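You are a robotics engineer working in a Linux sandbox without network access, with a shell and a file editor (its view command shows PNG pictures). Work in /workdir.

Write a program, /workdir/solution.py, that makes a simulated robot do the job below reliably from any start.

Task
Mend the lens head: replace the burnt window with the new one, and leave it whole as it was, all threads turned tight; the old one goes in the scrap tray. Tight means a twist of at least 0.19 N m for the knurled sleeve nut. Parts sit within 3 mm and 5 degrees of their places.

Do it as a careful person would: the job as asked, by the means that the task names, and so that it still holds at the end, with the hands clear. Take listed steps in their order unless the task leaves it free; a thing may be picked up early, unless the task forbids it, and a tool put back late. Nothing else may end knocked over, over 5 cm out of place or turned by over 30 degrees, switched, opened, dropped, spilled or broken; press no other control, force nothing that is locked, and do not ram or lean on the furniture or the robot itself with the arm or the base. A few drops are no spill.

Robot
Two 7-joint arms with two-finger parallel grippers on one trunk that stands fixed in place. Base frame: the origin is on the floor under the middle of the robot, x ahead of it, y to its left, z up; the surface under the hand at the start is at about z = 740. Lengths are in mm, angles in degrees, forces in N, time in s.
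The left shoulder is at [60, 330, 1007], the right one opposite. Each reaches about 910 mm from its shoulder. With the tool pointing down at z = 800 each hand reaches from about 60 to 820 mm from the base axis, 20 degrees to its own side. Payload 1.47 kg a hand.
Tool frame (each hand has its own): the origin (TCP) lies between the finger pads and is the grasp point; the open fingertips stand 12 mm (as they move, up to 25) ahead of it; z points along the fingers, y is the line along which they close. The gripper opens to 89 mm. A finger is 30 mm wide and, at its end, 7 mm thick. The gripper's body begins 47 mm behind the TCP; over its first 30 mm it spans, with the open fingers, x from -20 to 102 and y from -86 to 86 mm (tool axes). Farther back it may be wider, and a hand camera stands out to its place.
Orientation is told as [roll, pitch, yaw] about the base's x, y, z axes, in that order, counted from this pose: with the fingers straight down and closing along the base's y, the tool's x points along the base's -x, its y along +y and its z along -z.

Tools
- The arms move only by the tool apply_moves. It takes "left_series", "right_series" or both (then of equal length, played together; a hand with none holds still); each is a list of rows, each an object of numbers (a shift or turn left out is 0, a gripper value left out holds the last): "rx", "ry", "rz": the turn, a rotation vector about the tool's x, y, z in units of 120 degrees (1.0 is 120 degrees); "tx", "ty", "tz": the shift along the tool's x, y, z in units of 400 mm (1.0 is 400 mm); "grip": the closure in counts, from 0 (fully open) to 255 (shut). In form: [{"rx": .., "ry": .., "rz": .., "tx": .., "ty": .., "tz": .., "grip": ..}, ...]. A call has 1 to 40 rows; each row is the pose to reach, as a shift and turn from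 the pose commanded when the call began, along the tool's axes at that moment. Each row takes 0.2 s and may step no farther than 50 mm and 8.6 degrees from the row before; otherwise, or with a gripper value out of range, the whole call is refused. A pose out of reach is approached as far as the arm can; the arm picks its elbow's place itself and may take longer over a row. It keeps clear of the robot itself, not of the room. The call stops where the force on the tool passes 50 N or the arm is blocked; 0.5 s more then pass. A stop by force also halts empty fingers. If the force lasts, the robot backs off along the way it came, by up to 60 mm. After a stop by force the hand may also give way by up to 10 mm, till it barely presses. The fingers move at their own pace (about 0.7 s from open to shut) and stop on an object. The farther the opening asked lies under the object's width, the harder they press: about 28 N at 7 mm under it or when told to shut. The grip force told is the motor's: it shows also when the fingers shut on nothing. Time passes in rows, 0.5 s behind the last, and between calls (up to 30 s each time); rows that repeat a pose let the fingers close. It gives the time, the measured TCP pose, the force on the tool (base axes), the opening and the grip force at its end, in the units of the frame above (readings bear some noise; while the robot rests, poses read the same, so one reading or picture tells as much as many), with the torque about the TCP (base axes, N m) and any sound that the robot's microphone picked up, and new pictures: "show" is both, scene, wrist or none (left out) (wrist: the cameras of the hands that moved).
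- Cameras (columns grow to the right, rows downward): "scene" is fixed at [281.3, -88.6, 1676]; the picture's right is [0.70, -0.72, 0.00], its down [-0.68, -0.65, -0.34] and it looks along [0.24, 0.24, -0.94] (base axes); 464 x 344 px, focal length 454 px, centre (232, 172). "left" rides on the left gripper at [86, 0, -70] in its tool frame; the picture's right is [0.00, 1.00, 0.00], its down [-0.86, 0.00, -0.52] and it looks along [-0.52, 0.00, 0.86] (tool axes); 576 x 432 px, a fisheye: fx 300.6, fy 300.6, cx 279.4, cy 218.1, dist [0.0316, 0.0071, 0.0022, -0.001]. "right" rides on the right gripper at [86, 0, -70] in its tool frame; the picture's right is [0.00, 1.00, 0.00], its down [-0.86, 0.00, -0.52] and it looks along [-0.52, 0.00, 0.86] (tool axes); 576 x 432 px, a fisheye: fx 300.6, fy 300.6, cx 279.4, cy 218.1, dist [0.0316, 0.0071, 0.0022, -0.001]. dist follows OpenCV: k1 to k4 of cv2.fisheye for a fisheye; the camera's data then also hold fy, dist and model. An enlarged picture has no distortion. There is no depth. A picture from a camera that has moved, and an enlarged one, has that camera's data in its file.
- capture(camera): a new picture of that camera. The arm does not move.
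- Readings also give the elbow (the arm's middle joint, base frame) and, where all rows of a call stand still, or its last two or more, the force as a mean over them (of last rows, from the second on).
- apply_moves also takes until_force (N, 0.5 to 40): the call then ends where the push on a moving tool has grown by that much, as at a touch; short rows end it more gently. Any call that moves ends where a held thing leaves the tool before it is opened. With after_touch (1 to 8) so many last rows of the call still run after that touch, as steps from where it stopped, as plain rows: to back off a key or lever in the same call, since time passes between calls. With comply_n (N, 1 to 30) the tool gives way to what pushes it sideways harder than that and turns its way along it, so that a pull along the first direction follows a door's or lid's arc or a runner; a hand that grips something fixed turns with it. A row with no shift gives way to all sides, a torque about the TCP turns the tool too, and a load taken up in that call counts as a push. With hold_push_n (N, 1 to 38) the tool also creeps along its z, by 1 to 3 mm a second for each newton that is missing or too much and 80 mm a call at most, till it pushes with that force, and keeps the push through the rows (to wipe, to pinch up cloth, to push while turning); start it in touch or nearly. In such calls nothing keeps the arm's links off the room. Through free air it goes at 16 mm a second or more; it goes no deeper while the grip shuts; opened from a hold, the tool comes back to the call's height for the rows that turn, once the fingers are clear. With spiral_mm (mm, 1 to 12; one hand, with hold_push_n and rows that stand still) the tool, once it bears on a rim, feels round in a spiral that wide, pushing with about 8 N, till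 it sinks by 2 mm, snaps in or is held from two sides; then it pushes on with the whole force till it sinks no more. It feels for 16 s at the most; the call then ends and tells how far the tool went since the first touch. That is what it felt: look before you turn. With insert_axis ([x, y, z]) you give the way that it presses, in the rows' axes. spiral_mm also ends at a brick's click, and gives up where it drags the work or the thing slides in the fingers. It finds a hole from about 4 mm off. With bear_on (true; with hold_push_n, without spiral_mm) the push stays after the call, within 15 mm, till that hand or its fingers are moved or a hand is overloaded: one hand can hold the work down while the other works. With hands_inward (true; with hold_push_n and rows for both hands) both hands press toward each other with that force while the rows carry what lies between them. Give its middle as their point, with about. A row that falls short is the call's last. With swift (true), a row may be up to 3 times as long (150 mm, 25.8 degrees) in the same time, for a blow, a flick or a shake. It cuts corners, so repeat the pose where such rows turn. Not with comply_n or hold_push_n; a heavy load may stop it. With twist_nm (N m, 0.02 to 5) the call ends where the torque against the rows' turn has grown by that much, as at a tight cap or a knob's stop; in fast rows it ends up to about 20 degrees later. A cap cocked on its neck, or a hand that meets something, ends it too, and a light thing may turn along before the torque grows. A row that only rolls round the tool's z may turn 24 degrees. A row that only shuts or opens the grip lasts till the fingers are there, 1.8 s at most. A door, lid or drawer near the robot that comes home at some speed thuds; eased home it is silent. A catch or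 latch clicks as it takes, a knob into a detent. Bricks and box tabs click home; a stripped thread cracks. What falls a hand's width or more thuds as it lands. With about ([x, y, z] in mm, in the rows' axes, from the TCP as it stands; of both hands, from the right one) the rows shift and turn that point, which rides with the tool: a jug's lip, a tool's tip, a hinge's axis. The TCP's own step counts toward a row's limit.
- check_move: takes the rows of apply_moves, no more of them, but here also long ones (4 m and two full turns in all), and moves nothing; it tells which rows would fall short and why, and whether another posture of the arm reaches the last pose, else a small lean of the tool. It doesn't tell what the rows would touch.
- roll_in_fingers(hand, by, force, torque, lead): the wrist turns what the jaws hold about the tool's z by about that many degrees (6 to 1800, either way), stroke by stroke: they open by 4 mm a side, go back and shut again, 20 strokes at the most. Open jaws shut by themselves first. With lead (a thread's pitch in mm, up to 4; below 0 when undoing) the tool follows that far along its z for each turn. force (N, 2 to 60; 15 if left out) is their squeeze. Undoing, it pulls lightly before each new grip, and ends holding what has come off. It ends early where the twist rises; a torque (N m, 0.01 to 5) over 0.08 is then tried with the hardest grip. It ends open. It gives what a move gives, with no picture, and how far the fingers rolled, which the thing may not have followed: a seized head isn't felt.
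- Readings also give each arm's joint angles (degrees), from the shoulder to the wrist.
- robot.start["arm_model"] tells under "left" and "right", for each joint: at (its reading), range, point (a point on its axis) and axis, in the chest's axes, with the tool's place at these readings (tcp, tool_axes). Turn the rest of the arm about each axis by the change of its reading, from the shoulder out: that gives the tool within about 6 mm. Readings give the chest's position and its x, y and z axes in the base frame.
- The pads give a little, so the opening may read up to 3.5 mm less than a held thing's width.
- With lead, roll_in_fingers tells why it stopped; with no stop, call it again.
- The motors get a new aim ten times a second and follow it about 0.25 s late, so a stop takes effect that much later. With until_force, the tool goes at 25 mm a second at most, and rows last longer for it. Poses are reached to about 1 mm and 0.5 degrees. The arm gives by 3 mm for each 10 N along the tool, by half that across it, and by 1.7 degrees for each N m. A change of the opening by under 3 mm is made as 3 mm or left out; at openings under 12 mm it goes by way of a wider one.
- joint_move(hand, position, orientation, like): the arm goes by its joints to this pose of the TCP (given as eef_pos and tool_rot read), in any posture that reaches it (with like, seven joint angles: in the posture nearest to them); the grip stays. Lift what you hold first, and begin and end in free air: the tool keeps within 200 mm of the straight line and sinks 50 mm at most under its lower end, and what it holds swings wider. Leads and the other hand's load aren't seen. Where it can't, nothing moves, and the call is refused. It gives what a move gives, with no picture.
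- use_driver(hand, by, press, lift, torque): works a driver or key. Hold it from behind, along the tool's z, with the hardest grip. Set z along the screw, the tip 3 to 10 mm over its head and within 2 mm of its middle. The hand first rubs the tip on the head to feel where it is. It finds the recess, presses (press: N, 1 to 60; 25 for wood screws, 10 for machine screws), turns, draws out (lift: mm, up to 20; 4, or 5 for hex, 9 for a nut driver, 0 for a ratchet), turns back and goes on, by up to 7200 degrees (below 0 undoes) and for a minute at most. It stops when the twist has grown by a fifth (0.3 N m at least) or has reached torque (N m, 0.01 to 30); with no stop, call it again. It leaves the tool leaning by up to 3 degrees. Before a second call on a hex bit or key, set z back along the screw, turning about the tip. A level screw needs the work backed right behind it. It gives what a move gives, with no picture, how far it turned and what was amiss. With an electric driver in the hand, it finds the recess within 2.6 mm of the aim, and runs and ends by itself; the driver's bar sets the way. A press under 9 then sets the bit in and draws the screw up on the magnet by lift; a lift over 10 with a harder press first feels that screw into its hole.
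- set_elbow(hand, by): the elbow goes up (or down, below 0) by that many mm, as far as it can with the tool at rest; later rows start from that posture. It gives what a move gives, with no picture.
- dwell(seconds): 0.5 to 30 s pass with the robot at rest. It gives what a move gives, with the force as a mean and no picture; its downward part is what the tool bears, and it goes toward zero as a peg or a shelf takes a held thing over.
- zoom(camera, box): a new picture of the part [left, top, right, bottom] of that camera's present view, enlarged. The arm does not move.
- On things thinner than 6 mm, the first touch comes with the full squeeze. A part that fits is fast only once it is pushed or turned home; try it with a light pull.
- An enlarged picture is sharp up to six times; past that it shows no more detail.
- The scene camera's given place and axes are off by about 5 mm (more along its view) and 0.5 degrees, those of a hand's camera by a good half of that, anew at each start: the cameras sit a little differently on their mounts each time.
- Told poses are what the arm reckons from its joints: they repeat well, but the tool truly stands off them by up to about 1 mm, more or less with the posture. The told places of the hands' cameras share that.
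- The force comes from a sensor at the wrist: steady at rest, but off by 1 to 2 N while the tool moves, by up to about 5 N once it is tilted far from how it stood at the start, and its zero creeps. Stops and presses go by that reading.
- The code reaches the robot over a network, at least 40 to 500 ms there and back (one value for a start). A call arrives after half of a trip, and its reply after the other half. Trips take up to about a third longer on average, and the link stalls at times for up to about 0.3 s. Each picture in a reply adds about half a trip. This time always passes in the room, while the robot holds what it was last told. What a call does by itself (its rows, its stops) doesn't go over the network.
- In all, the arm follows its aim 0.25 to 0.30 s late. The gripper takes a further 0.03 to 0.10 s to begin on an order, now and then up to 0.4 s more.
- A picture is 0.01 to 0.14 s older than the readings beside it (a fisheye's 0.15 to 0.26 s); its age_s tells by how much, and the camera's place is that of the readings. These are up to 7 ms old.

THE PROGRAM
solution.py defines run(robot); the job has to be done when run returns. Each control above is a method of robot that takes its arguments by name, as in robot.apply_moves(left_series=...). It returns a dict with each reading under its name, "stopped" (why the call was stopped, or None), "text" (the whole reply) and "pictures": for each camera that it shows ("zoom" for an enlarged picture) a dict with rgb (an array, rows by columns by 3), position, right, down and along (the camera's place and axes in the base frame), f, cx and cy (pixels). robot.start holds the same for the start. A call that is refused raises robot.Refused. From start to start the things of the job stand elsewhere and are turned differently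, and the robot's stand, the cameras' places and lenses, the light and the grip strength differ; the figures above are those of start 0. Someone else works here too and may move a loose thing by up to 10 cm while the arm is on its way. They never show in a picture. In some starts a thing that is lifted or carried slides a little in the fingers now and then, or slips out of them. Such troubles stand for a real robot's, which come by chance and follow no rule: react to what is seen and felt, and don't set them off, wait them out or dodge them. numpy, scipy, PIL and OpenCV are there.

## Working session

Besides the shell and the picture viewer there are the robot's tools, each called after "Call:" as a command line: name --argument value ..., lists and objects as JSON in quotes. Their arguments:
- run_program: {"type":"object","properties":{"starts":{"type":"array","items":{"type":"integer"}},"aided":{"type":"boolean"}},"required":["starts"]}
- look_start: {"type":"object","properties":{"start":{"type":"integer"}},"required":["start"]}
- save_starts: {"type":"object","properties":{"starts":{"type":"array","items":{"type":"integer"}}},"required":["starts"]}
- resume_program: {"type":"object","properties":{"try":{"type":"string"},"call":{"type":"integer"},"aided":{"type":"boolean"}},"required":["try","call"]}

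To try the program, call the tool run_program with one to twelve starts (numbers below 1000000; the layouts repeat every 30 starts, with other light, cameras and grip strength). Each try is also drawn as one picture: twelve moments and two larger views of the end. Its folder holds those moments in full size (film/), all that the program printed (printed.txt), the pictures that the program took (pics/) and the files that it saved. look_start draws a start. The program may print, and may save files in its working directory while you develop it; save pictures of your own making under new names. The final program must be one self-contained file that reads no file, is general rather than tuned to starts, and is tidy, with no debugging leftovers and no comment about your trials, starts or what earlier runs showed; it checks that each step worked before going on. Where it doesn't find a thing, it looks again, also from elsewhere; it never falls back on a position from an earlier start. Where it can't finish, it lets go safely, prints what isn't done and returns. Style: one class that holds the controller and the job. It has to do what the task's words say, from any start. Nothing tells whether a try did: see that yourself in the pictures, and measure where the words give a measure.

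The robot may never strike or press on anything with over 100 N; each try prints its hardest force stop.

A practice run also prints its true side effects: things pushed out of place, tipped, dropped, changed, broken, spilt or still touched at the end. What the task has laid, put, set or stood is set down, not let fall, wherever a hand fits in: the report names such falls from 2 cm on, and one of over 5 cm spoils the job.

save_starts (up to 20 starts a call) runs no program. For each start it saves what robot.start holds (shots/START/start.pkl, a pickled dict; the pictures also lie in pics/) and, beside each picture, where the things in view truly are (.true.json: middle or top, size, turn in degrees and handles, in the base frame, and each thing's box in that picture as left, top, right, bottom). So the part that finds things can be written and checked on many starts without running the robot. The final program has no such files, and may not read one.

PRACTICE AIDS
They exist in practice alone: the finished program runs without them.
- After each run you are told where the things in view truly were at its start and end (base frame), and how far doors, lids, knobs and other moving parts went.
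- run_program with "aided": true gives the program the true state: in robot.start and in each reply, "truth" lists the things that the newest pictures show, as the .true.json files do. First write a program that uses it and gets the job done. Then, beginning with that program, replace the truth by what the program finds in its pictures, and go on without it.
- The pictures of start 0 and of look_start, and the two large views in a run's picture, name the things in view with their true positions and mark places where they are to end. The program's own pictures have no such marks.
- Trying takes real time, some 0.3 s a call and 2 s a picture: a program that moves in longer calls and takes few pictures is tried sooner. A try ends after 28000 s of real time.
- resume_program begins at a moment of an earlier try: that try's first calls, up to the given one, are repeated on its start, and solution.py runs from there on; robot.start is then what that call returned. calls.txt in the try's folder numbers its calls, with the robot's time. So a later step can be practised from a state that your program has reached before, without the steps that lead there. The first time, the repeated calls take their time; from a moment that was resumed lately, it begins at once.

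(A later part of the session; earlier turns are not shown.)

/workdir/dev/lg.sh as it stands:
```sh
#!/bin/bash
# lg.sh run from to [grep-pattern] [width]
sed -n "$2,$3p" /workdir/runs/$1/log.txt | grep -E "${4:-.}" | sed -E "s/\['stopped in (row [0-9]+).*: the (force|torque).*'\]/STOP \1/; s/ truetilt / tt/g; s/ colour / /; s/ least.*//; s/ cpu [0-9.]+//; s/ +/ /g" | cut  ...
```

Call:
run_program --starts '[75,76,77,78,79,90,91,92,93,94,95,48]' --aided true

```text
start 75: the program ran to its end; ended at 654 s after 361 calls; force stops 0; side effects: none; picture: runs/021_start75/film.png
truly, at the start (base frame, mm): new window middle [491.0, -226.0, 761.0], turned 12.0 degrees; copper nozzle middle [517.0, -20.0, 868.0], turned -90.0 degrees; knurled sleeve nut middle [517.0, -20.0, 840.0], turned -90.0 degrees; scrap tray top [527.0, 225.0, 756.0], turned -90.0 degrees; lens head middle [517.0, -20.0, 791.0], turned -90.0 degrees; teal kit board middle [482.0, -20.0, 746.0], turned -90.0 degrees; scrap tray middle [527.0, 225.0, 766.0], turned -90.0 degrees
truly, at the end (base frame, mm): copper nozzle middle [518.0, -20.0, 868.0], turned -90.0 degrees; knurled sleeve nut middle [517.0, -19.0, 840.0], turned -78.0 degrees; burnt window middle [529.0, 226.0, 765.0], turned -80.0 degrees; scrap tray top [527.0, 225.0, 756.0], turned -90.0 degrees; scrap tray middle [527.0, 225.0, 766.0], turned -90.0 degrees
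Taking stock again: something is in the way where the part was to go
Taking stock again: dropped on purpose 3
Taking stock again: the right hand was stopped: stopped in row 5 (right hand): the held thing left the tool; t
Taking stock again: dropped on purpose 5
Taking stock again: dropped on purpose 7
The lens head is mended.

start 76: the program ran to its end; ended at 464 s after 312 calls; force stops 0; side effects: none; picture: runs/021_start76/film.png
truly, at the start (base frame, mm): new window middle [522.0, -188.0, 761.0], turned -96.0 degrees; copper nozzle middle [517.0, -70.0, 868.0], turned -90.0 degrees; knurled sleeve nut middle [517.0, -70.0, 840.0], turned -90.0 degrees; scrap tray top [527.0, 175.0, 756.0], turned -90.0 degrees; lens head middle [517.0, -70.0, 791.0], turned -90.0 degrees; scrap tray middle [527.0, 175.0, 766.0], turned -90.0 degrees; teal kit board middle [482.0, -70.0, 746.0], turned -90.0 degrees
truly, at the end (base frame, mm): copper nozzle middle [518.0, -72.0, 868.0], turned -84.0 degrees; knurled sleeve nut middle [517.0, -72.0, 840.0], turned 130.0 degrees; burnt window middle [528.0, 175.0, 765.0], turned -77.0 degrees; scrap tray top [527.0, 175.0, 756.0], turned -90.0 degrees; scrap tray middle [527.0, 175.0, 766.0], turned -90.0 degrees
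Taking stock again: dropped on purpose 0
Taking stock again: dropped on purpose 5
Taking stock again: dropped on purpose 7
The lens head is mended.

start 77: the program ran to its end; ended at 468 s after 287 calls; force stops 0; side effects: lh burnt was dropped, not set down; picture: runs/021_start77/film.png
truly, at the start (base frame, mm): new window middle [449.0, -155.0, 761.0], turned 99.0 degrees; copper nozzle middle [467.0, 80.0, 868.0], turned -90.0 degrees; knurled sleeve nut middle [467.0, 80.0, 840.0], turned -90.0 degrees; scrap tray top [477.0, 325.0, 756.0], turned -90.0 degrees; lens head middle [467.0, 80.0, 791.0], turned -90.0 degrees; teal kit board middle [432.0, 80.0, 746.0], turned -90.0 degrees; lens head leaflet middle [709.0, 66.0, 873.0], turned -96.0 degrees; scrap tray middle [477.0, 325.0, 766.0], turned -90.0 degrees
truly, at the end (base frame, mm): new window middle [449.0, -155.0, 761.0], turned 99.0 degrees; air ring middle [382.0, -41.0, 761.0], turned -90.0 degrees; copper nozzle middle [382.0, -41.0, 782.0], turned -90.0 degrees; knurled sleeve nut middle [356.0, 49.0, 777.0], turned -84.0 degrees; burnt window middle [465.0, 160.0, 768.0], turned 74.0 degrees; scrap tray top [477.0, 325.0, 756.0], turned -90.0 degrees; scrap tray middle [477.0, 325.0, 766.0], turned -90.0 degrees; blue t-shirt middle [643.0, -421.0, 786.0], its own corners (two of the hem, then the upper outer ends) [[686.0, -323.0, 742.0], [667.0, -355.0, 741.0], [603.0, -324.0, 771.0], [617.0, -325.0, 744.0]], the middle of its top edge [622.0, -480.0, 819.0], 12% lying open; lens head middle [467.0, 80.0, 791.0], turned -90.0 degrees; teal kit board middle [432.0, 80.0, 746.0], turned -90.0 degrees
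Taking stock again: dropped on purpose 1
Taking stock again: dropped on purpose 2
Taking stock again: the burnt window is not where it was
Taking stock again: no hand finds a way to take the burnt window
Taking stock again: no hand finds a way to take the burnt window
Taking stock again: no hand finds a way to take the burnt window
Taking stock again: the burnt window is not where it was
Taking stock again: no hand finds a way to take the burnt window
Taking stock again: the burnt window is not where it was
Taking stock again: the burnt window is not where it was
Taking stock again: the burnt window is not where it was
Taking stock again: the burnt window is not where it was
Not done: the burnt window is not in the scrap tray; the new window is not in the head; the head is not whole;

start 78: the program ran to its end; ended at 451 s after 310 calls; force stops 0; side effects: none; picture: runs/021_start78/film.png
truly, at the start (base frame, mm): new window middle [398.0, -198.0, 761.0], turned -174.0 degrees; copper nozzle middle [417.0, 30.0, 868.0], turned -90.0 degrees; knurled sleeve nut middle [417.0, 30.0, 840.0], turned -90.0 degrees; scrap tray top [427.0, 275.0, 756.0], turned -90.0 degrees; scrap tray middle [427.0, 275.0, 766.0], turned -90.0 degrees; lens head middle [417.0, 30.0, 791.0], turned -90.0 degrees; teal kit board middle [382.0, 30.0, 746.0], turned -90.0 degrees; lens head leaflet middle [632.0, -5.0, 873.0], turned -91.0 degrees
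truly, at the end (base frame, mm): copper nozzle middle [418.0, 30.0, 868.0], turned -90.0 degrees; knurled sleeve nut middle [418.0, 30.0, 840.0], turned 96.0 degrees; burnt window middle [427.0, 275.0, 765.0], turned -79.0 degrees; scrap tray top [427.0, 275.0, 756.0], turned -90.0 degrees; scrap tray middle [427.0, 275.0, 766.0], turned -90.0 degrees; blue t-shirt middle [593.0, -471.0, 786.0], its own corners (two of the hem, then the upper outer ends) [[636.0, -373.0, 742.0], [618.0, -405.0, 741.0], [554.0, -374.0, 771.0], [568.0, -375.0, 744.0]], the middle of its top edge [572.0, -529.0, 819.0], 12% lying open
Taking stock again: dropped on purpose 0
Taking stock again: dropped on purpose 6
Taking stock again: dropped on purpose 7
The lens head is mended.

start 79: the program ran to its end; ended at 620 s after 430 calls; force stops 0; side effects: none; picture: runs/021_start79/film.png
truly, at the start (base frame, mm): new window middle [418.0, -367.0, 761.0], turned 93.0 degrees; copper nozzle middle [417.0, -70.0, 868.0], turned -90.0 degrees; knurled sleeve nut middle [417.0, -70.0, 840.0], turned -90.0 degrees; scrap tray top [427.0, 175.0, 756.0], turned -90.0 degrees; scrap tray middle [427.0, 175.0, 766.0], turned -90.0 degrees; lens head middle [417.0, -70.0, 791.0], turned -90.0 degrees; teal kit board middle [382.0, -70.0, 746.0], turned -90.0 degrees
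truly, at the end (base frame, mm): air ring middle [417.0, -69.0, 847.0], turned -98.0 degrees; copper nozzle middle [417.0, -70.0, 868.0], turned -32.0 degrees; knurled sleeve nut middle [417.0, -70.0, 840.0], turned 28.0 degrees; burnt window middle [428.0, 175.0, 765.0], turned -90.0 degrees; scrap tray top [427.0, 175.0, 756.0], turned -90.0 degrees; scrap tray middle [427.0, 175.0, 766.0], turned -90.0 degrees; blue t-shirt middle [594.0, -571.0, 786.0], its own corners (two of the hem, then the upper outer ends) [[636.0, -473.0, 742.0], [618.0, -505.0, 741.0], [554.0, -474.0, 771.0], [568.0, -475.0, 744.0]], the middle of its top edge [572.0, -629.0, 819.0], 12% lying open; lens head middle [417.0, -70.0, 791.0], turned -90.0 degrees; teal kit board middle [382.0, -70.0, 746.0], turned -90.0 degrees
Taking stock again: dropped on purpose 0
Taking stock again: the right hand was stopped: stopped in row 10 (right hand): the held thing left the tool; 
Taking stock again: the new window is not where it was
Taking stock again: dropped on purpose 5
Taking stock again: dropped on purpose 6
Taking stock again: the right hand was stopped: stopped in row 6 (right hand): the held thing left the tool; t
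The lens head is mended.

start 90: the program ran to its end; ended at 402 s after 275 calls; force stops 0; side effects: none; picture: runs/021_start90/film.png
truly, at the start (base frame, mm): new window middle [574.0, -103.0, 761.0], turned -99.0 degrees; copper nozzle middle [517.0, 30.0, 868.0], turned -90.0 degrees; knurled sleeve nut middle [517.0, 30.0, 840.0], turned -90.0 degrees; scrap tray top [527.0, 275.0, 756.0], turned -90.0 degrees; lens head middle [517.0, 30.0, 791.0], turned -90.0 degrees; teal kit board middle [482.0, 30.0, 746.0], turned -90.0 degrees; scrap tray middle [527.0, 275.0, 766.0], turned -90.0 degrees
truly, at the end (base frame, mm): copper nozzle middle [518.0, 30.0, 868.0], turned -91.0 degrees; knurled sleeve nut middle [517.0, 30.0, 840.0], turned -82.0 degrees; burnt window middle [528.0, 276.0, 765.0], turned -90.0 degrees; scrap tray top [527.0, 275.0, 756.0], turned -90.0 degrees; scrap tray middle [527.0, 275.0, 766.0], turned -90.0 degrees
Taking stock again: the sleeve nut is not where it was
Taking stock again: dropped on purpose 5
The lens head is mended.

start 91: the program ran to its end; ended at 726 s after 550 calls; force stops 0; side effects: none; picture: runs/021_start91/film.png
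truly, at the start (base frame, mm): new window middle [482.0, -236.0, 761.0], turned 150.0 degrees; copper nozzle middle [467.0, 30.0, 868.0], turned -90.0 degrees; knurled sleeve nut middle [467.0, 30.0, 840.0], turned -90.0 degrees; scrap tray top [477.0, 275.0, 756.0], turned -90.0 degrees; lens head middle [467.0, 30.0, 791.0], turned -90.0 degrees; teal kit board middle [432.0, 30.0, 746.0], turned -90.0 degrees; scrap tray middle [477.0, 275.0, 766.0], turned -90.0 degrees
truly, at the end (base frame, mm): copper nozzle middle [467.0, 31.0, 868.0], turned -105.0 degrees; knurled sleeve nut middle [468.0, 31.0, 840.0], turned -63.0 degrees; burnt window middle [478.0, 275.0, 765.0], turned -79.0 degrees; scrap tray top [477.0, 275.0, 756.0], turned -90.0 degrees; scrap tray middle [477.0, 275.0, 766.0], turned -90.0 degrees; blue t-shirt middle [643.0, -471.0, 786.0], its own corners (two of the hem, then the upper outer ends) [[686.0, -373.0, 742.0], [668.0, -405.0, 741.0], [604.0, -374.0, 771.0], [618.0, -375.0, 744.0]], the middle of its top edge [622.0, -529.0, 819.0], 12% lying open
Taking stock again: something is in the way where the part was to go
Taking stock again: dropped on purpose 3
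Taking stock again: the right hand was stopped: stopped in row 6 (right hand): the held thing left the tool; t
Taking stock again: the right hand was stopped: stopped in row 6 (right hand): the held thing left the tool; t
Taking stock again: the sleeve nut is not where it was
Taking stock again: the right hand was stopped: stopped in row 5 (right hand): the held thing left the tool; t
The lens head is mended.

start 92: the program ran to its end; ended at 378 s after 248 calls; force stops 0; side effects: none; picture: runs/021_start92/film.png
truly, at the start (base frame, mm): new window middle [523.0, -318.0, 761.0], turned 60.0 degrees; copper nozzle middle [467.0, -70.0, 868.0], turned -90.0 degrees; knurled sleeve nut middle [467.0, -70.0, 840.0], turned -90.0 degrees; scrap tray top [477.0, 175.0, 756.0], turned -90.0 degrees; scrap tray middle [477.0, 175.0, 766.0], turned -90.0 degrees; lens head middle [467.0, -70.0, 791.0], turned -90.0 degrees; teal kit board middle [432.0, -70.0, 746.0], turned -90.0 degrees; lens head leaflet middle [715.0, -120.0, 873.0], turned -80.0 degrees
truly, at the end (base frame, mm): copper nozzle middle [467.0, -70.0, 868.0], turned -90.0 degrees; knurled sleeve nut middle [467.0, -70.0, 840.0], turned -70.0 degrees; burnt window middle [478.0, 174.0, 765.0], turned -91.0 degrees; scrap tray top [477.0, 175.0, 756.0], turned -90.0 degrees; scrap tray middle [477.0, 175.0, 766.0], turned -90.0 degrees; lens head middle [467.0, -70.0, 791.0], turned -90.0 degrees
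Taking stock again: the right hand was stopped: stopped in row 4 (right hand): the held thing left the tool; t
Taking stock again: the lens head is not where it was
The lens head is mended.

start 93: the program ran to its end; ended at 472 s after 265 calls; force stops 0; side effects: none; picture: runs/021_start93/film.png
truly, at the start (base frame, mm): new window middle [382.0, -245.0, 761.0], turned 125.0 degrees; copper nozzle middle [417.0, 30.0, 868.0], turned -90.0 degrees; knurled sleeve nut middle [417.0, 30.0, 840.0], turned -90.0 degrees; scrap tray top [427.0, 275.0, 756.0], turned -90.0 degrees; scrap tray middle [427.0, 275.0, 766.0], turned -90.0 degrees; lens head middle [417.0, 30.0, 791.0], turned -90.0 degrees; teal kit board middle [382.0, 30.0, 746.0], turned -90.0 degrees
truly, at the end (base frame, mm): copper nozzle middle [417.0, 29.0, 868.0], turned -75.0 degrees; knurled sleeve nut middle [417.0, 30.0, 840.0], turned -72.0 degrees; burnt window middle [429.0, 275.0, 765.0], turned -80.0 degrees; scrap tray top [427.0, 275.0, 756.0], turned -90.0 degrees; scrap tray middle [427.0, 275.0, 766.0], turned -90.0 degrees; blue t-shirt middle [593.0, -471.0, 786.0], its own corners (two of the hem, then the upper outer ends) [[636.0, -373.0, 742.0], [618.0, -405.0, 741.0], [554.0, -374.0, 771.0], [568.0, -375.0, 744.0]], the middle of its top edge [572.0, -529.0, 819.0], 12% lying open
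Taking stock again: dropped on purpose 0
Taking stock again: the lens head is not where it was
The lens head is mended.

start 94: the program ran to its end; ended at 377 s after 246 calls; force stops 0; side effects: none; picture: runs/021_start94/film.png
truly, at the start (base frame, mm): new window middle [412.0, -224.0, 761.0], turned 103.0 degrees; copper nozzle middle [467.0, 30.0, 868.0], turned -90.0 degrees; knurled sleeve nut middle [467.0, 30.0, 840.0], turned -90.0 degrees; scrap tray top [477.0, 275.0, 756.0], turned -90.0 degrees; lens head middle [467.0, 30.0, 791.0], turned -90.0 degrees; teal kit board middle [432.0, 30.0, 746.0], turned -90.0 degrees; scrap tray middle [477.0, 275.0, 766.0], turned -90.0 degrees
truly, at the end (base frame, mm): copper nozzle middle [468.0, 30.0, 868.0], turned -89.0 degrees; knurled sleeve nut middle [467.0, 30.0, 840.0], turned -89.0 degrees; burnt window middle [478.0, 272.0, 765.0], turned -90.0 degrees; scrap tray top [477.0, 275.0, 756.0], turned -90.0 degrees; scrap tray middle [477.0, 275.0, 766.0], turned -90.0 degrees; blue t-shirt middle [643.0, -471.0, 786.0], its own corners (two of the hem, then the upper outer ends) [[686.0, -373.0, 742.0], [667.0, -405.0, 741.0], [603.0, -374.0, 771.0], [617.0, -375.0, 744.0]], the middle of its top edge [622.0, -530.0, 819.0], 12% lying open
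Taking stock again: dropped on purpose 3
Taking stock again: the sleeve nut is not where it was
The lens head is mended.

start 95: the program ran to its end; ended at 376 s after 241 calls; force stops 0; side effects: none; picture: runs/021_start95/film.png
truly, at the start (base frame, mm): new window middle [373.0, -126.0, 761.0], turned -142.0 degrees; copper nozzle middle [417.0, 30.0, 868.0], turned -90.0 degrees; knurled sleeve nut middle [417.0, 30.0, 840.0], turned -90.0 degrees; scrap tray top [427.0, 275.0, 756.0], turned -90.0 degrees; lens head middle [417.0, 30.0, 791.0], turned -90.0 degrees; teal kit board middle [382.0, 30.0, 746.0], turned -90.0 degrees; scrap tray middle [427.0, 275.0, 766.0], turned -90.0 degrees; lens head leaflet middle [654.0, 32.0, 873.0], turned -100.0 degrees
truly, at the end (base frame, mm): copper nozzle middle [417.0, 30.0, 868.0], turned -109.0 degrees; knurled sleeve nut middle [417.0, 30.0, 840.0], turned -68.0 degrees; burnt window middle [428.0, 272.0, 765.0], turned -90.0 degrees; scrap tray top [427.0, 275.0, 756.0], turned -90.0 degrees; scrap tray middle [427.0, 275.0, 766.0], turned -90.0 degrees; blue t-shirt middle [593.0, -471.0, 786.0], its own corners (two of the hem, then the upper outer ends) [[636.0, -373.0, 742.0], [617.0, -405.0, 741.0], [553.0, -374.0, 771.0], [567.0, -375.0, 744.0]], the middle of its top edge [572.0, -530.0, 819.0], 12% lying open
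The lens head is mended.

start 48: the program ran to its end; ended at 470 s after 295 calls; force stops 0; side effects: none; picture: runs/021_start48/film.png
truly, at the start (base frame, mm): new window middle [398.0, -198.0, 761.0], turned -174.0 degrees; copper nozzle middle [417.0, 30.0, 868.0], turned -90.0 degrees; knurled sleeve nut middle [417.0, 30.0, 840.0], turned -90.0 degrees; scrap tray top [427.0, 275.0, 756.0], turned -90.0 degrees; lens head middle [417.0, 30.0, 791.0], turned -90.0 degrees; teal kit board middle [382.0, 30.0, 746.0], turned -90.0 degrees; lens head leaflet middle [632.0, -5.0, 873.0], turned -91.0 degrees; scrap tray middle [427.0, 275.0, 766.0], turned -90.0 degrees
truly, at the end (base frame, mm): copper nozzle middle [417.0, 30.0, 868.0], turned -93.0 degrees; knurled sleeve nut middle [417.0, 30.0, 840.0], turned 62.0 degrees; burnt window middle [428.0, 275.0, 765.0], turned -90.0 degrees; scrap tray top [427.0, 275.0, 756.0], turned -90.0 degrees; scrap tray middle [427.0, 275.0, 766.0], turned -90.0 degrees; blue t-shirt middle [593.0, -471.0, 786.0], its own corners (two of the hem, then the upper outer ends) [[636.0, -373.0, 742.0], [618.0, -405.0, 741.0], [554.0, -374.0, 771.0], [568.0, -375.0, 744.0]], the middle of its top edge [572.0, -529.0, 819.0], 12% lying open
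Taking stock again: dropped on purpose 0
Taking stock again: dropped on purpose 2
Taking stock again: dropped on purpose 6
The lens head is mended.
```

```bash
cd /workdir; n=$(grep -n "DROP" runs/021_start77/log.txt | tail -1 | cut -d: -f1); dev/lg.sh 021_start77 $n $((n+330)) 'DROP|PRINT|burnt|^ *> (put_by|scrap)' 200 | grep -vE "reaches|> identify|uppermost|^stack|> make_room|> pick|> line_up|> spot|likely" | head -70
```

```text
 DROP <burnt [466.8 78.7 851.3] tilt 0.2 hd -72 m 0.00> 1 4
 #110 172.9 l 4 [468.2, 159.6, 876.5] [-0.1, 0.0, 85.0] F [-0.4, 0.0, -0.2] Tz 0.0 gap 48.6 J7 -72.9 el 1298 burnt [465 160 768] t139
PRINT Taking stock again: dropped on purpose 2
 recognise view26 <burnt [464.8 79. 811.4] tilt 0.0 hd -38 m 0.88 err [ -0.2 -81. 52.9] tt139> False
 recognise view26 <burnt [464.7 79.2 811.3] tilt 0.8 hd -44 m 0.88 err [ -0.2 -80.9 52.8] tt139> False
 recognise view26 <burnt [464.8 79.1 811.1] tilt 0.4 hd -54 m 0.88 err [ -0.1 -81. 52.6] tt139> False
 recognise view26 <burnt [460.5 92.3 833.9] tilt 91.1 hd -76 m 0.39 err [ -2.2 -76.9 65.7] tt139> True
 recognise view26 <burnt [464.7 79.2 811.3] tilt 0.7 hd -47 m 0.88 err [ -0.2 -80.9 52.8] tt139> False
 > survey ((nut, nozzle, ring, new, burnt))
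 recognise view31 <burnt [460.5 159.8 777.4] tilt 179.9 hd 2 m 0.36 err [-4.4 -0.2 -0.1] tt139> True
 recognise view31 <burnt [464.1 144.4 758.6] tilt 81.5 hd 89 m 0.56 err [-0.7 -6.2 -8. ] tt139> True
 recognise view31 <burnt [462.2 165.2 773.7] tilt 138.6 hd -87 m 0.84 err [-2.4 -1.1 -1.4] tt139> True
 < identify = <burnt [462.2 165.2 773.7] tilt 138.6 hd -87 m 0.84 err [-2.4 -1.1 -1.4] tt139>
> scrap ()
 < plan_grasp (right, <burnt [462.2 165.2 773.7] tilt 138.6 hd -87 m 0.84 err [-2.4 -1.1 -1.4] tt139>) = grasp(yaw -91 pitch 0->0 end False depth 12 open 57 cost 119)
 > put_by (<burnt [462.2 165.2 773.7] tilt 138.6 hd -87 m 0.84 err [-2.4 -1.1 -1.4] tt139>)
 < plan_grasp (right, <burnt [462.2 165.2 773.7] tilt 138.6 hd -87 m 0.84 err [-2.4 -1.1 -1.4] tt139>) = grasp(yaw -91 pitch 0->0 end False depth 12 open 57 cost 119)
 < plan_grasp (right, <burnt [462.2 165.2 773.7] tilt 138.6 hd -87 m 0.84 err [-2.4 -1.1 -1.4] tt139>) = grasp(yaw -91 pitch 0->0 end False depth 12 open 57 cost 119)
 > behold (right, <burnt [462.2 165.2 773.7] tilt 138.6 hd -87 m 0.84 err [-2.4 -1.1 -1.4] tt139>, ())
 recognise view32 <burnt [462.5 165.9 774.2] tilt 138.7 hd -87 m 0.79 err [-2.1 -0.4 -0.9] tt139> False
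 recognise view33 <burnt [462.5 165.8 774.2] tilt 138.8 hd -87 m 0.76 err [-2.1 -0.4 -1. ] tt139> False
 recognise view34 <burnt [462.7 161. 773.9] tilt 179.7 hd -87 m 0.50 err [-2.3 1. -3.6] tt139> False
 recognise view34 <burnt [463.5 167. 770.1] tilt 103.0 hd -99 m 0.44 err [-3. -2.2 -0. ] tt139> False
 recognise view34 <burnt [462.5 165.8 774.2] tilt 138.8 hd -87 m 0.78 err [-2.2 -0.5 -1. ] tt139> False
PRINT Taking stock again: the burnt window is not where it was
 stack ('body', 'neck') askew None head [464.9 79.3 751.3] loose (<nut [353.6 48. 751.7] tilt 0.1 hd -24 m 0.80 err [-2.3 -1. -0.3] tt0>, <ring+nozzle [380.6 -42.7 750.5] tilt 0.1 hd 68 m 0.90 err [-1
 > survey ((nut, nozzle, ring, new, burnt))
 recognise view40 <burnt [459.7 160.4 768.4] tilt 0.0 hd -179 m 0.42 err [-5.4 0.4 9.9] tt139> True
 recognise view40 <burnt [456.4 141.2 785.1] tilt 84.8 hd 90 m 0.51 err [-8.6 -9.4 18. ] tt139> True
 recognise view40 <burnt [462.2 165.3 774. ] tilt 138.6 hd -87 m 0.83 err [-2.4 -1. -1.1] tt139> True
 < identify = <burnt [462.2 165.3 774. ] tilt 138.6 hd -87 m 0.83 err [-2.4 -1. -1.1] tt139>
> scrap ()
 < plan_grasp (right, <burnt [462.2 165.3 774. ] tilt 138.6 hd -87 m 0.83 err [-2.4 -1. -1.1] tt139>) = None
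 < plan_grasp (left, <burnt [462.2 165.3 774. ] tilt 138.6 hd -87 m 0.83 err [-2.4 -1. -1.1] tt139>) = None
PRINT Taking stock again: no hand finds a way to take the burnt window
 stack ('body', 'neck') askew None head [465.3 79.2 751.3] loose (<nut [349. 34.5 754.3] tilt 17.3 hd 71 m 0.86 err [-4.5 -7.4 2.3] tt0>, <ring+nozzle [380.4 -42.5 751.1] tilt 0.1 hd 58 m 0.92 err [-1
 > survey ((nut, nozzle, ring, new, burnt))
 recognise view46 <burnt [462.5 162.1 755.5] tilt 0.0 hd -43 m 0.34 err [-2.5 2.1 -3. ] tt139> True
 recognise view46 <burnt [468.3 181.7 763. ] tilt 85.4 hd -104 m 0.49 err [ 1.1 12.4 -4.2] tt139> True
 recognise view46 <burnt [462. 165.1 774.3] tilt 138.6 hd -87 m 0.83 err [-2.6 -1.1 -0.8] tt139> True
 < identify = <burnt [462. 165.1 774.3] tilt 138.6 hd -87 m 0.83 err [-2.6 -1.1 -0.8] tt139>
> scrap ()
 < plan_grasp (right, <burnt [462. 165.1 774.3] tilt 138.6 hd -87 m 0.83 err [-2.6 -1.1 -0.8] tt139>) = None
 < plan_grasp (left, <burnt [462. 165.1 774.3] tilt 138.6 hd -87 m 0.83 err [-2.6 -1.1 -0.8] tt139>) = None
PRINT Taking stock again: no hand finds a way to take the burnt window
 stack ('body', 'neck') askew None head [464.7 79.2 751.3] loose (<nut [353.8 47.3 751.8] tilt 0.8 hd 112 m 0.85 err [-2.3 -1.4 -0.2] tt0>, <ring+nozzle [380.3 -42.8 750.6] tilt 0.1 hd 74 m 0.89 err [
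 > survey ((nut, nozzle, ring, new, burnt))
 recognise view52 <burnt [464.4 163.7 756.7] tilt 179.9 hd 35 m 0.37 err [ -0.6 3.7 -20.8] tt139> True
 recognise view52 <burnt [457.8 140.5 785.9] tilt 82.9 hd 90 m 0.49 err [ -7.2 -10.1 19.1] tt139> True
 recognise view52 <burnt [462.1 165.2 774.4] tilt 138.6 hd -87 m 0.83 err [-2.5 -1.1 -0.7] tt139> True
 < identify = <burnt [462.1 165.2 774.4] tilt 138.6 hd -87 m 0.83 err [-2.5 -1.1 -0.7] tt139>
> scrap ()
 < plan_grasp (right, <burnt [462.1 165.2 774.4] tilt 138.6 hd -87 m 0.83 err [-2.5 -1.1 -0.7] tt139>) = None
 < plan_grasp (left, <burnt [462.1 165.2 774.4] tilt 138.6 hd -87 m 0.83 err [-2.5 -1.1 -0.7] tt139>) = None
PRINT Taking stock again: no hand finds a way to take the burnt window
 stack ('body', 'neck') askew None head [465.4 79. 751.3] loose (<nut [349.4 36.1 752.7] tilt 15.2 hd 71 m 0.91 err [-4.4 -6.6 0.7] tt0>, <ring+nozzle [380.4 -42.5 751. ] tilt 0.1 hd 65 m 0.90 err [-1
 > survey ((nut, nozzle, ring, new, burnt))
 recognise view58 <burnt [461. 160.6 776.2] tilt 179.9 hd 142 m 0.37 err [-4.1 0.6 -1.3] tt139> True
 recognise view58 <burnt [459.9 144.4 760.7] tilt 81.5 hd 89 m 0.56 err [-4.9 -6.2 -5.9] tt139> True
 recognise view58 <burnt [462. 165.5 774.2] tilt 138.6 hd -86 m 0.85 err [-2.6 -0.8 -1. ] tt139> True
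 < identify = <burnt [462. 165.5 774.2] tilt 138.6 hd -86 m 0.85 err [-2.6 -0.8 -1. ] tt139>
> scrap ()
 < plan_grasp (right, <burnt [462. 165.5 774.2] tilt 138.6 hd -86 m 0.85 err [-2.6 -0.8 -1. ] tt139>) = grasp(yaw -90 pitch 0->0 end False depth 12 open 57 cost 117)
 > put_by (<burnt [462. 165.5 774.2] tilt 138.6 hd -86 m 0.85 err [-2.6 -0.8 -1. ] tt139>)
 < plan_grasp (right, <burnt [462. 165.5 774.2] tilt 138.6 hd -86 m 0.85 err [-2.6 -0.8 -1. ] tt139>) = grasp(yaw -90 pitch 0->0 end False depth 12 open 57 cost 117)
 < plan_grasp (right, <burnt [462. 165.5 774.2] tilt 138.6 hd -86 m 0.85 err [-2.6 -0.8 -1. ] tt139>) = grasp(yaw -90 pitch 0->0 end False depth 12 open 57 cost 117)
 > behold (right, <burnt [462. 165.5 774.2] tilt 138.6 hd -86 m 0.85 err [-2.6 -0.8 -1. ] tt139>, ())
 recognise view59 <burnt [462.6 165.7 774.2] tilt 138.7 hd -87 m 0.78 err [-2.1 -0.6 -1. ] tt139> False
 recognise view60 <burnt [462.5 165.7 774.1] tilt 138.8 hd -87 m 0.77 err [-2.1 -0.6 -1.1] tt139> False
 recognise view61 <burnt [462.8 161. 773.9] tilt 179.7 hd -102 m 0.52 err [-2.2 0.9 -3.6] tt139> False
```

```bash
cd /workdir; for d in 021_start75 021_start91; do n=$(grep -n "in the way" runs/$d/log.txt | head -1 | cut -d: -f1); echo "=== $d"; dev/lg.sh $d $((n-14)) $((n+14)) '' 210 | grep -v reaches; done
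```

```text
=== 021_start75
 < draw_off = True
 > park (right)
 < free_place (right, 0) = ([408. -24. 751.9], R(yaw -30 pitch 0.0))
 #56 120.6 r 2 [517.1, -20.3, 940.4] [0.0, 0.0, 1.7] F [0.3, -0.4, -1.4] Tz 0.01 gap 54.0 J7 -149.3 el 1271 nut [517 -20 928] t0
 #57 122.8 r 6 [408.4, -23.7, 941.3] [0.1, 0.1, -30.0] F [-0.1, -0.3, -1.5] Tz 0.01 gap 54.0 J7 -108.8 el 1300 nut [408 -24 929] t0
 #58 125.2 r 7 [408.1, -24.3, 824.1] [0.0, 0.1, -29.9] F [0.3, -0.1, -1.2] Tz 0.01 gap 54.0 J7 -111.0 el 1283 nut [408 -24 812] t0
 > check_load (right)
 recognise view11 <nut [408.6 -22.3 785.5] tilt 0.1 hd 121 m 0.82 err [ 0.6 1.7 -0.5] tt0> True
 load [ 0.5 1.9 38.6] [0.2 0. ]
 > set_down (right, [408. -24. 751.9], R(yaw -30 pitch 0.0))
 #60 127.6 r 2 [407.3, -25.4, 823.2] [-0.3, -0.3, -29.9] F [0.1, -0.3, -1.2] Tz 0.01 gap 54.0 J7 -110.4 el 1284 
 #61 130.2 r 7 [407.6, -26.1, 796.7] [-0.3, -0.3, -29.9] F [-0.5, -0.4, 0.4] Tz 0.02 gap 54.0 J7 -111.1 el 1277 STOP row 7 nut [407 -26 777] t0
 #62 131.8 r 3 [407.2, -26.2, 840.6] [-0.3, -0.3, -29.9] F [0.1, 0.0, -1.5] Tz 0.02 gap 54.0 J7 -109.9 el 1287 nut [407 -26 821] t0
PRINT Taking stock again: something is in the way where the part was to go
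> empty_hand ()
 < free_place (right, 0) = ([408. -24. 751.9], R(yaw -30 pitch 0.0))
 > set_down (right, [408. -24. 751.9], R(yaw -30 pitch 0.0))
 #65 135.8 r 2 [408.2, -26.2, 841.1] [0.1, 0.1, -29.9] F [0.2, 0.0, -1.1] Tz 0.01 gap 54.0 J7 -110.6 el 1287 
 #66 138.2 r 7 [407.5, -25.5, 812.5] [0.1, 0.1, -29.9] F [0.1, -0.2, -1.0] Tz 0.01 gap 54.0 J7 -111.1 el 1281 nut [407 -25 793] t1
 #67 141.2 r 25 [407.5, -25.9, 797.0] [0.0, 0.0, -29.9] F [-0.4, -0.4, 0.3] Tz 0.0 gap 54.0 J7 -111.3 el 1278 STOP row 10 nut [407 -26 778] t0
 > let_go (right)
 #68 142.6 r 1 g56 [407.5, -25.8, 797.0] [0.0, 0.0, -29.9] F [-0.2, -0.2, 0.4] Tz 0.01 gap 69.2 J7 -111.3 el 1278 
 #69 144.8 r 6 [407.3, -26.2, 862.4] [0.0, 0.0, -29.9] F [0.1, -0.1, -0.2] Tz 0.01 gap 69.2 J7 -109.8 el 1291 
> take_stock ()
 > inspect (right)
 #70 146.4 r 3 [407.9, -26.4, 932.9] [0.1, 0.0, -30.0] F [0.0, -0.4, -0.1] Tz 0.01 gap 69.2 J7 -109.0 el 1299 
 #71 148.4 r 5 [517.2, -18.2, 946.1] [0.0, -0.1, -60.1] F [-0.2, 0.0, -0.4] Tz 0.01 gap 69.2 J7 -87.9 el 1271 
=== 021_start91
 < pick = grasp(yaw -30 pitch 0->0 end False depth 12 open 57 cost 4)
 > park (right, 0)
 < free_place (right, 0) = ([417. -42. 751.8], R(yaw -30 pitch 0.0))
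 #79 119.5 r 2 [468.4, 32.6, 891.7] [-0.2, 0.0, -30.2] F [0.1, 0.0, -1.0] Tz -0.01 gap 40.8 J7 -107.8 el 1268 ring [469 32 874] t0; nozzle [469 32 895] t0
 #80 121.3 r 6 [416.3, -43.2, 890.6] [0.0, 0.0, -30.1] F [0.1, -0.1, -1.1] Tz 0.0 gap 40.8 J7 -111.0 el 1296 ring [417 -43 872] t0; nozzle [417 -43 893] t0
 #81 122.9 r 5 [417.2, -42.9, 813.6] [0.1, -0.1, -29.6] F [-0.3, 0.3, -1.1] Tz -0.01 gap 40.8 J7 -112.0 el 1283 ring [418 -43 796] t0; nozzle [417 -43 817] t0
 > check_load (right)
 recognise view15 <ring+nozzle [418.8 -40.4 785.9] tilt 0.2 hd 37 m 0.85 err [ 0.8 2.6 -1.1] tt0> True
 load [-0.1 2.9 27.7] [-0.2 0.3]
 > set_down (right, [417. -42. 751.8], R(yaw -30 pitch 0.0))
 #83 124.3 r 2 [414.9, -44.4, 813.1] [0.1, -0.1, -30.2] F [0.3, 0.2, -1.4] Tz -0.01 gap 40.8 J7 -111.4 el 1284 ring [415 -44 795] t0; nozzle [415 -45 816] t0
 #84 126.0 r 7 [415.4, -44.6, 794.9] [0.1, -0.1, -30.2] F [0.0, 0.0, 0.4] Tz -0.01 gap 40.8 J7 -111.5 el 1278 STOP row 6 ring [416 -44 777] t0; nozzle [416 -44 798] t0
 #85 127.2 r 3 [414.8, -45.2, 829.6] [0.0, -0.1, -30.2] F [0.1, -0.3, -1.2] Tz 0.0 gap 40.8 J7 -111.3 el 1288 ring [415 -45 812] t0; nozzle [415 -45 833] t0
PRINT Taking stock again: something is in the way where the part was to go
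> empty_hand ()
 < free_place (right, 0) = ([417. -42. 751.8], R(yaw -30 pitch 0.0))
 > set_down (right, [417. -42. 751.8], R(yaw -30 pitch 0.0))
 #88 129.9 r 2 [415.6, -44.5, 829.2] [0.1, -0.1, -30.2] F [0.0, 0.0, -1.0] Tz 0.0 gap 40.8 J7 -111.3 el 1287 
 #89 131.9 r 7 [414.9, -44.2, 802.0] [0.1, -0.1, -30.2] F [0.0, 0.1, -1.1] Tz -0.01 gap 40.8 J7 -111.2 el 1281 ring [415 -44 784] t0; nozzle [415 -44 805] t0
 #90 133.7 r 25 [414.9, -44.0, 795.0] [0.1, -0.1, -30.2] F [0.4, 0.1, -0.1] Tz -0.01 gap 40.8 J7 -111.2 el 1279 STOP row 6 ring [415 -44 777] t0; nozzle [415 -44 798] t0
 > let_go (right)
 #91 134.7 r 1 g94 [414.9, -44.0, 795.0] [0.1, -0.1, -30.2] F [0.0, 0.0, 0.0] Tz 0.0 gap 56.4 J7 -111.2 el 1279 ring [414 -41 769] t29; nozzle [407 -49 787] t29
 #92 136.5 r 6 [415.9, -44.3, 857.2] [-0.1, 0.1, -30.1] F [-0.1, 0.0, -0.2] Tz 0.0 gap 56.4 J7 -111.2 el 1292 
> take_stock ()
 > inspect (right)
 #93 137.5 r 2 [415.0, -44.3, 890.5] [-0.1, 0.1, -30.1] F [-0.3, 0.1, 0.1] Tz 0.0 gap 56.4 J7 -111.1 el 1296 
 #94 139.8 r 5 [443.0, 90.0, 946.6] [0.1, 0.1, -60.1] F [-0.2, 0.0, -0.1] Tz 0.0 gap 56.4 J7 -71.7 el 1265 
```

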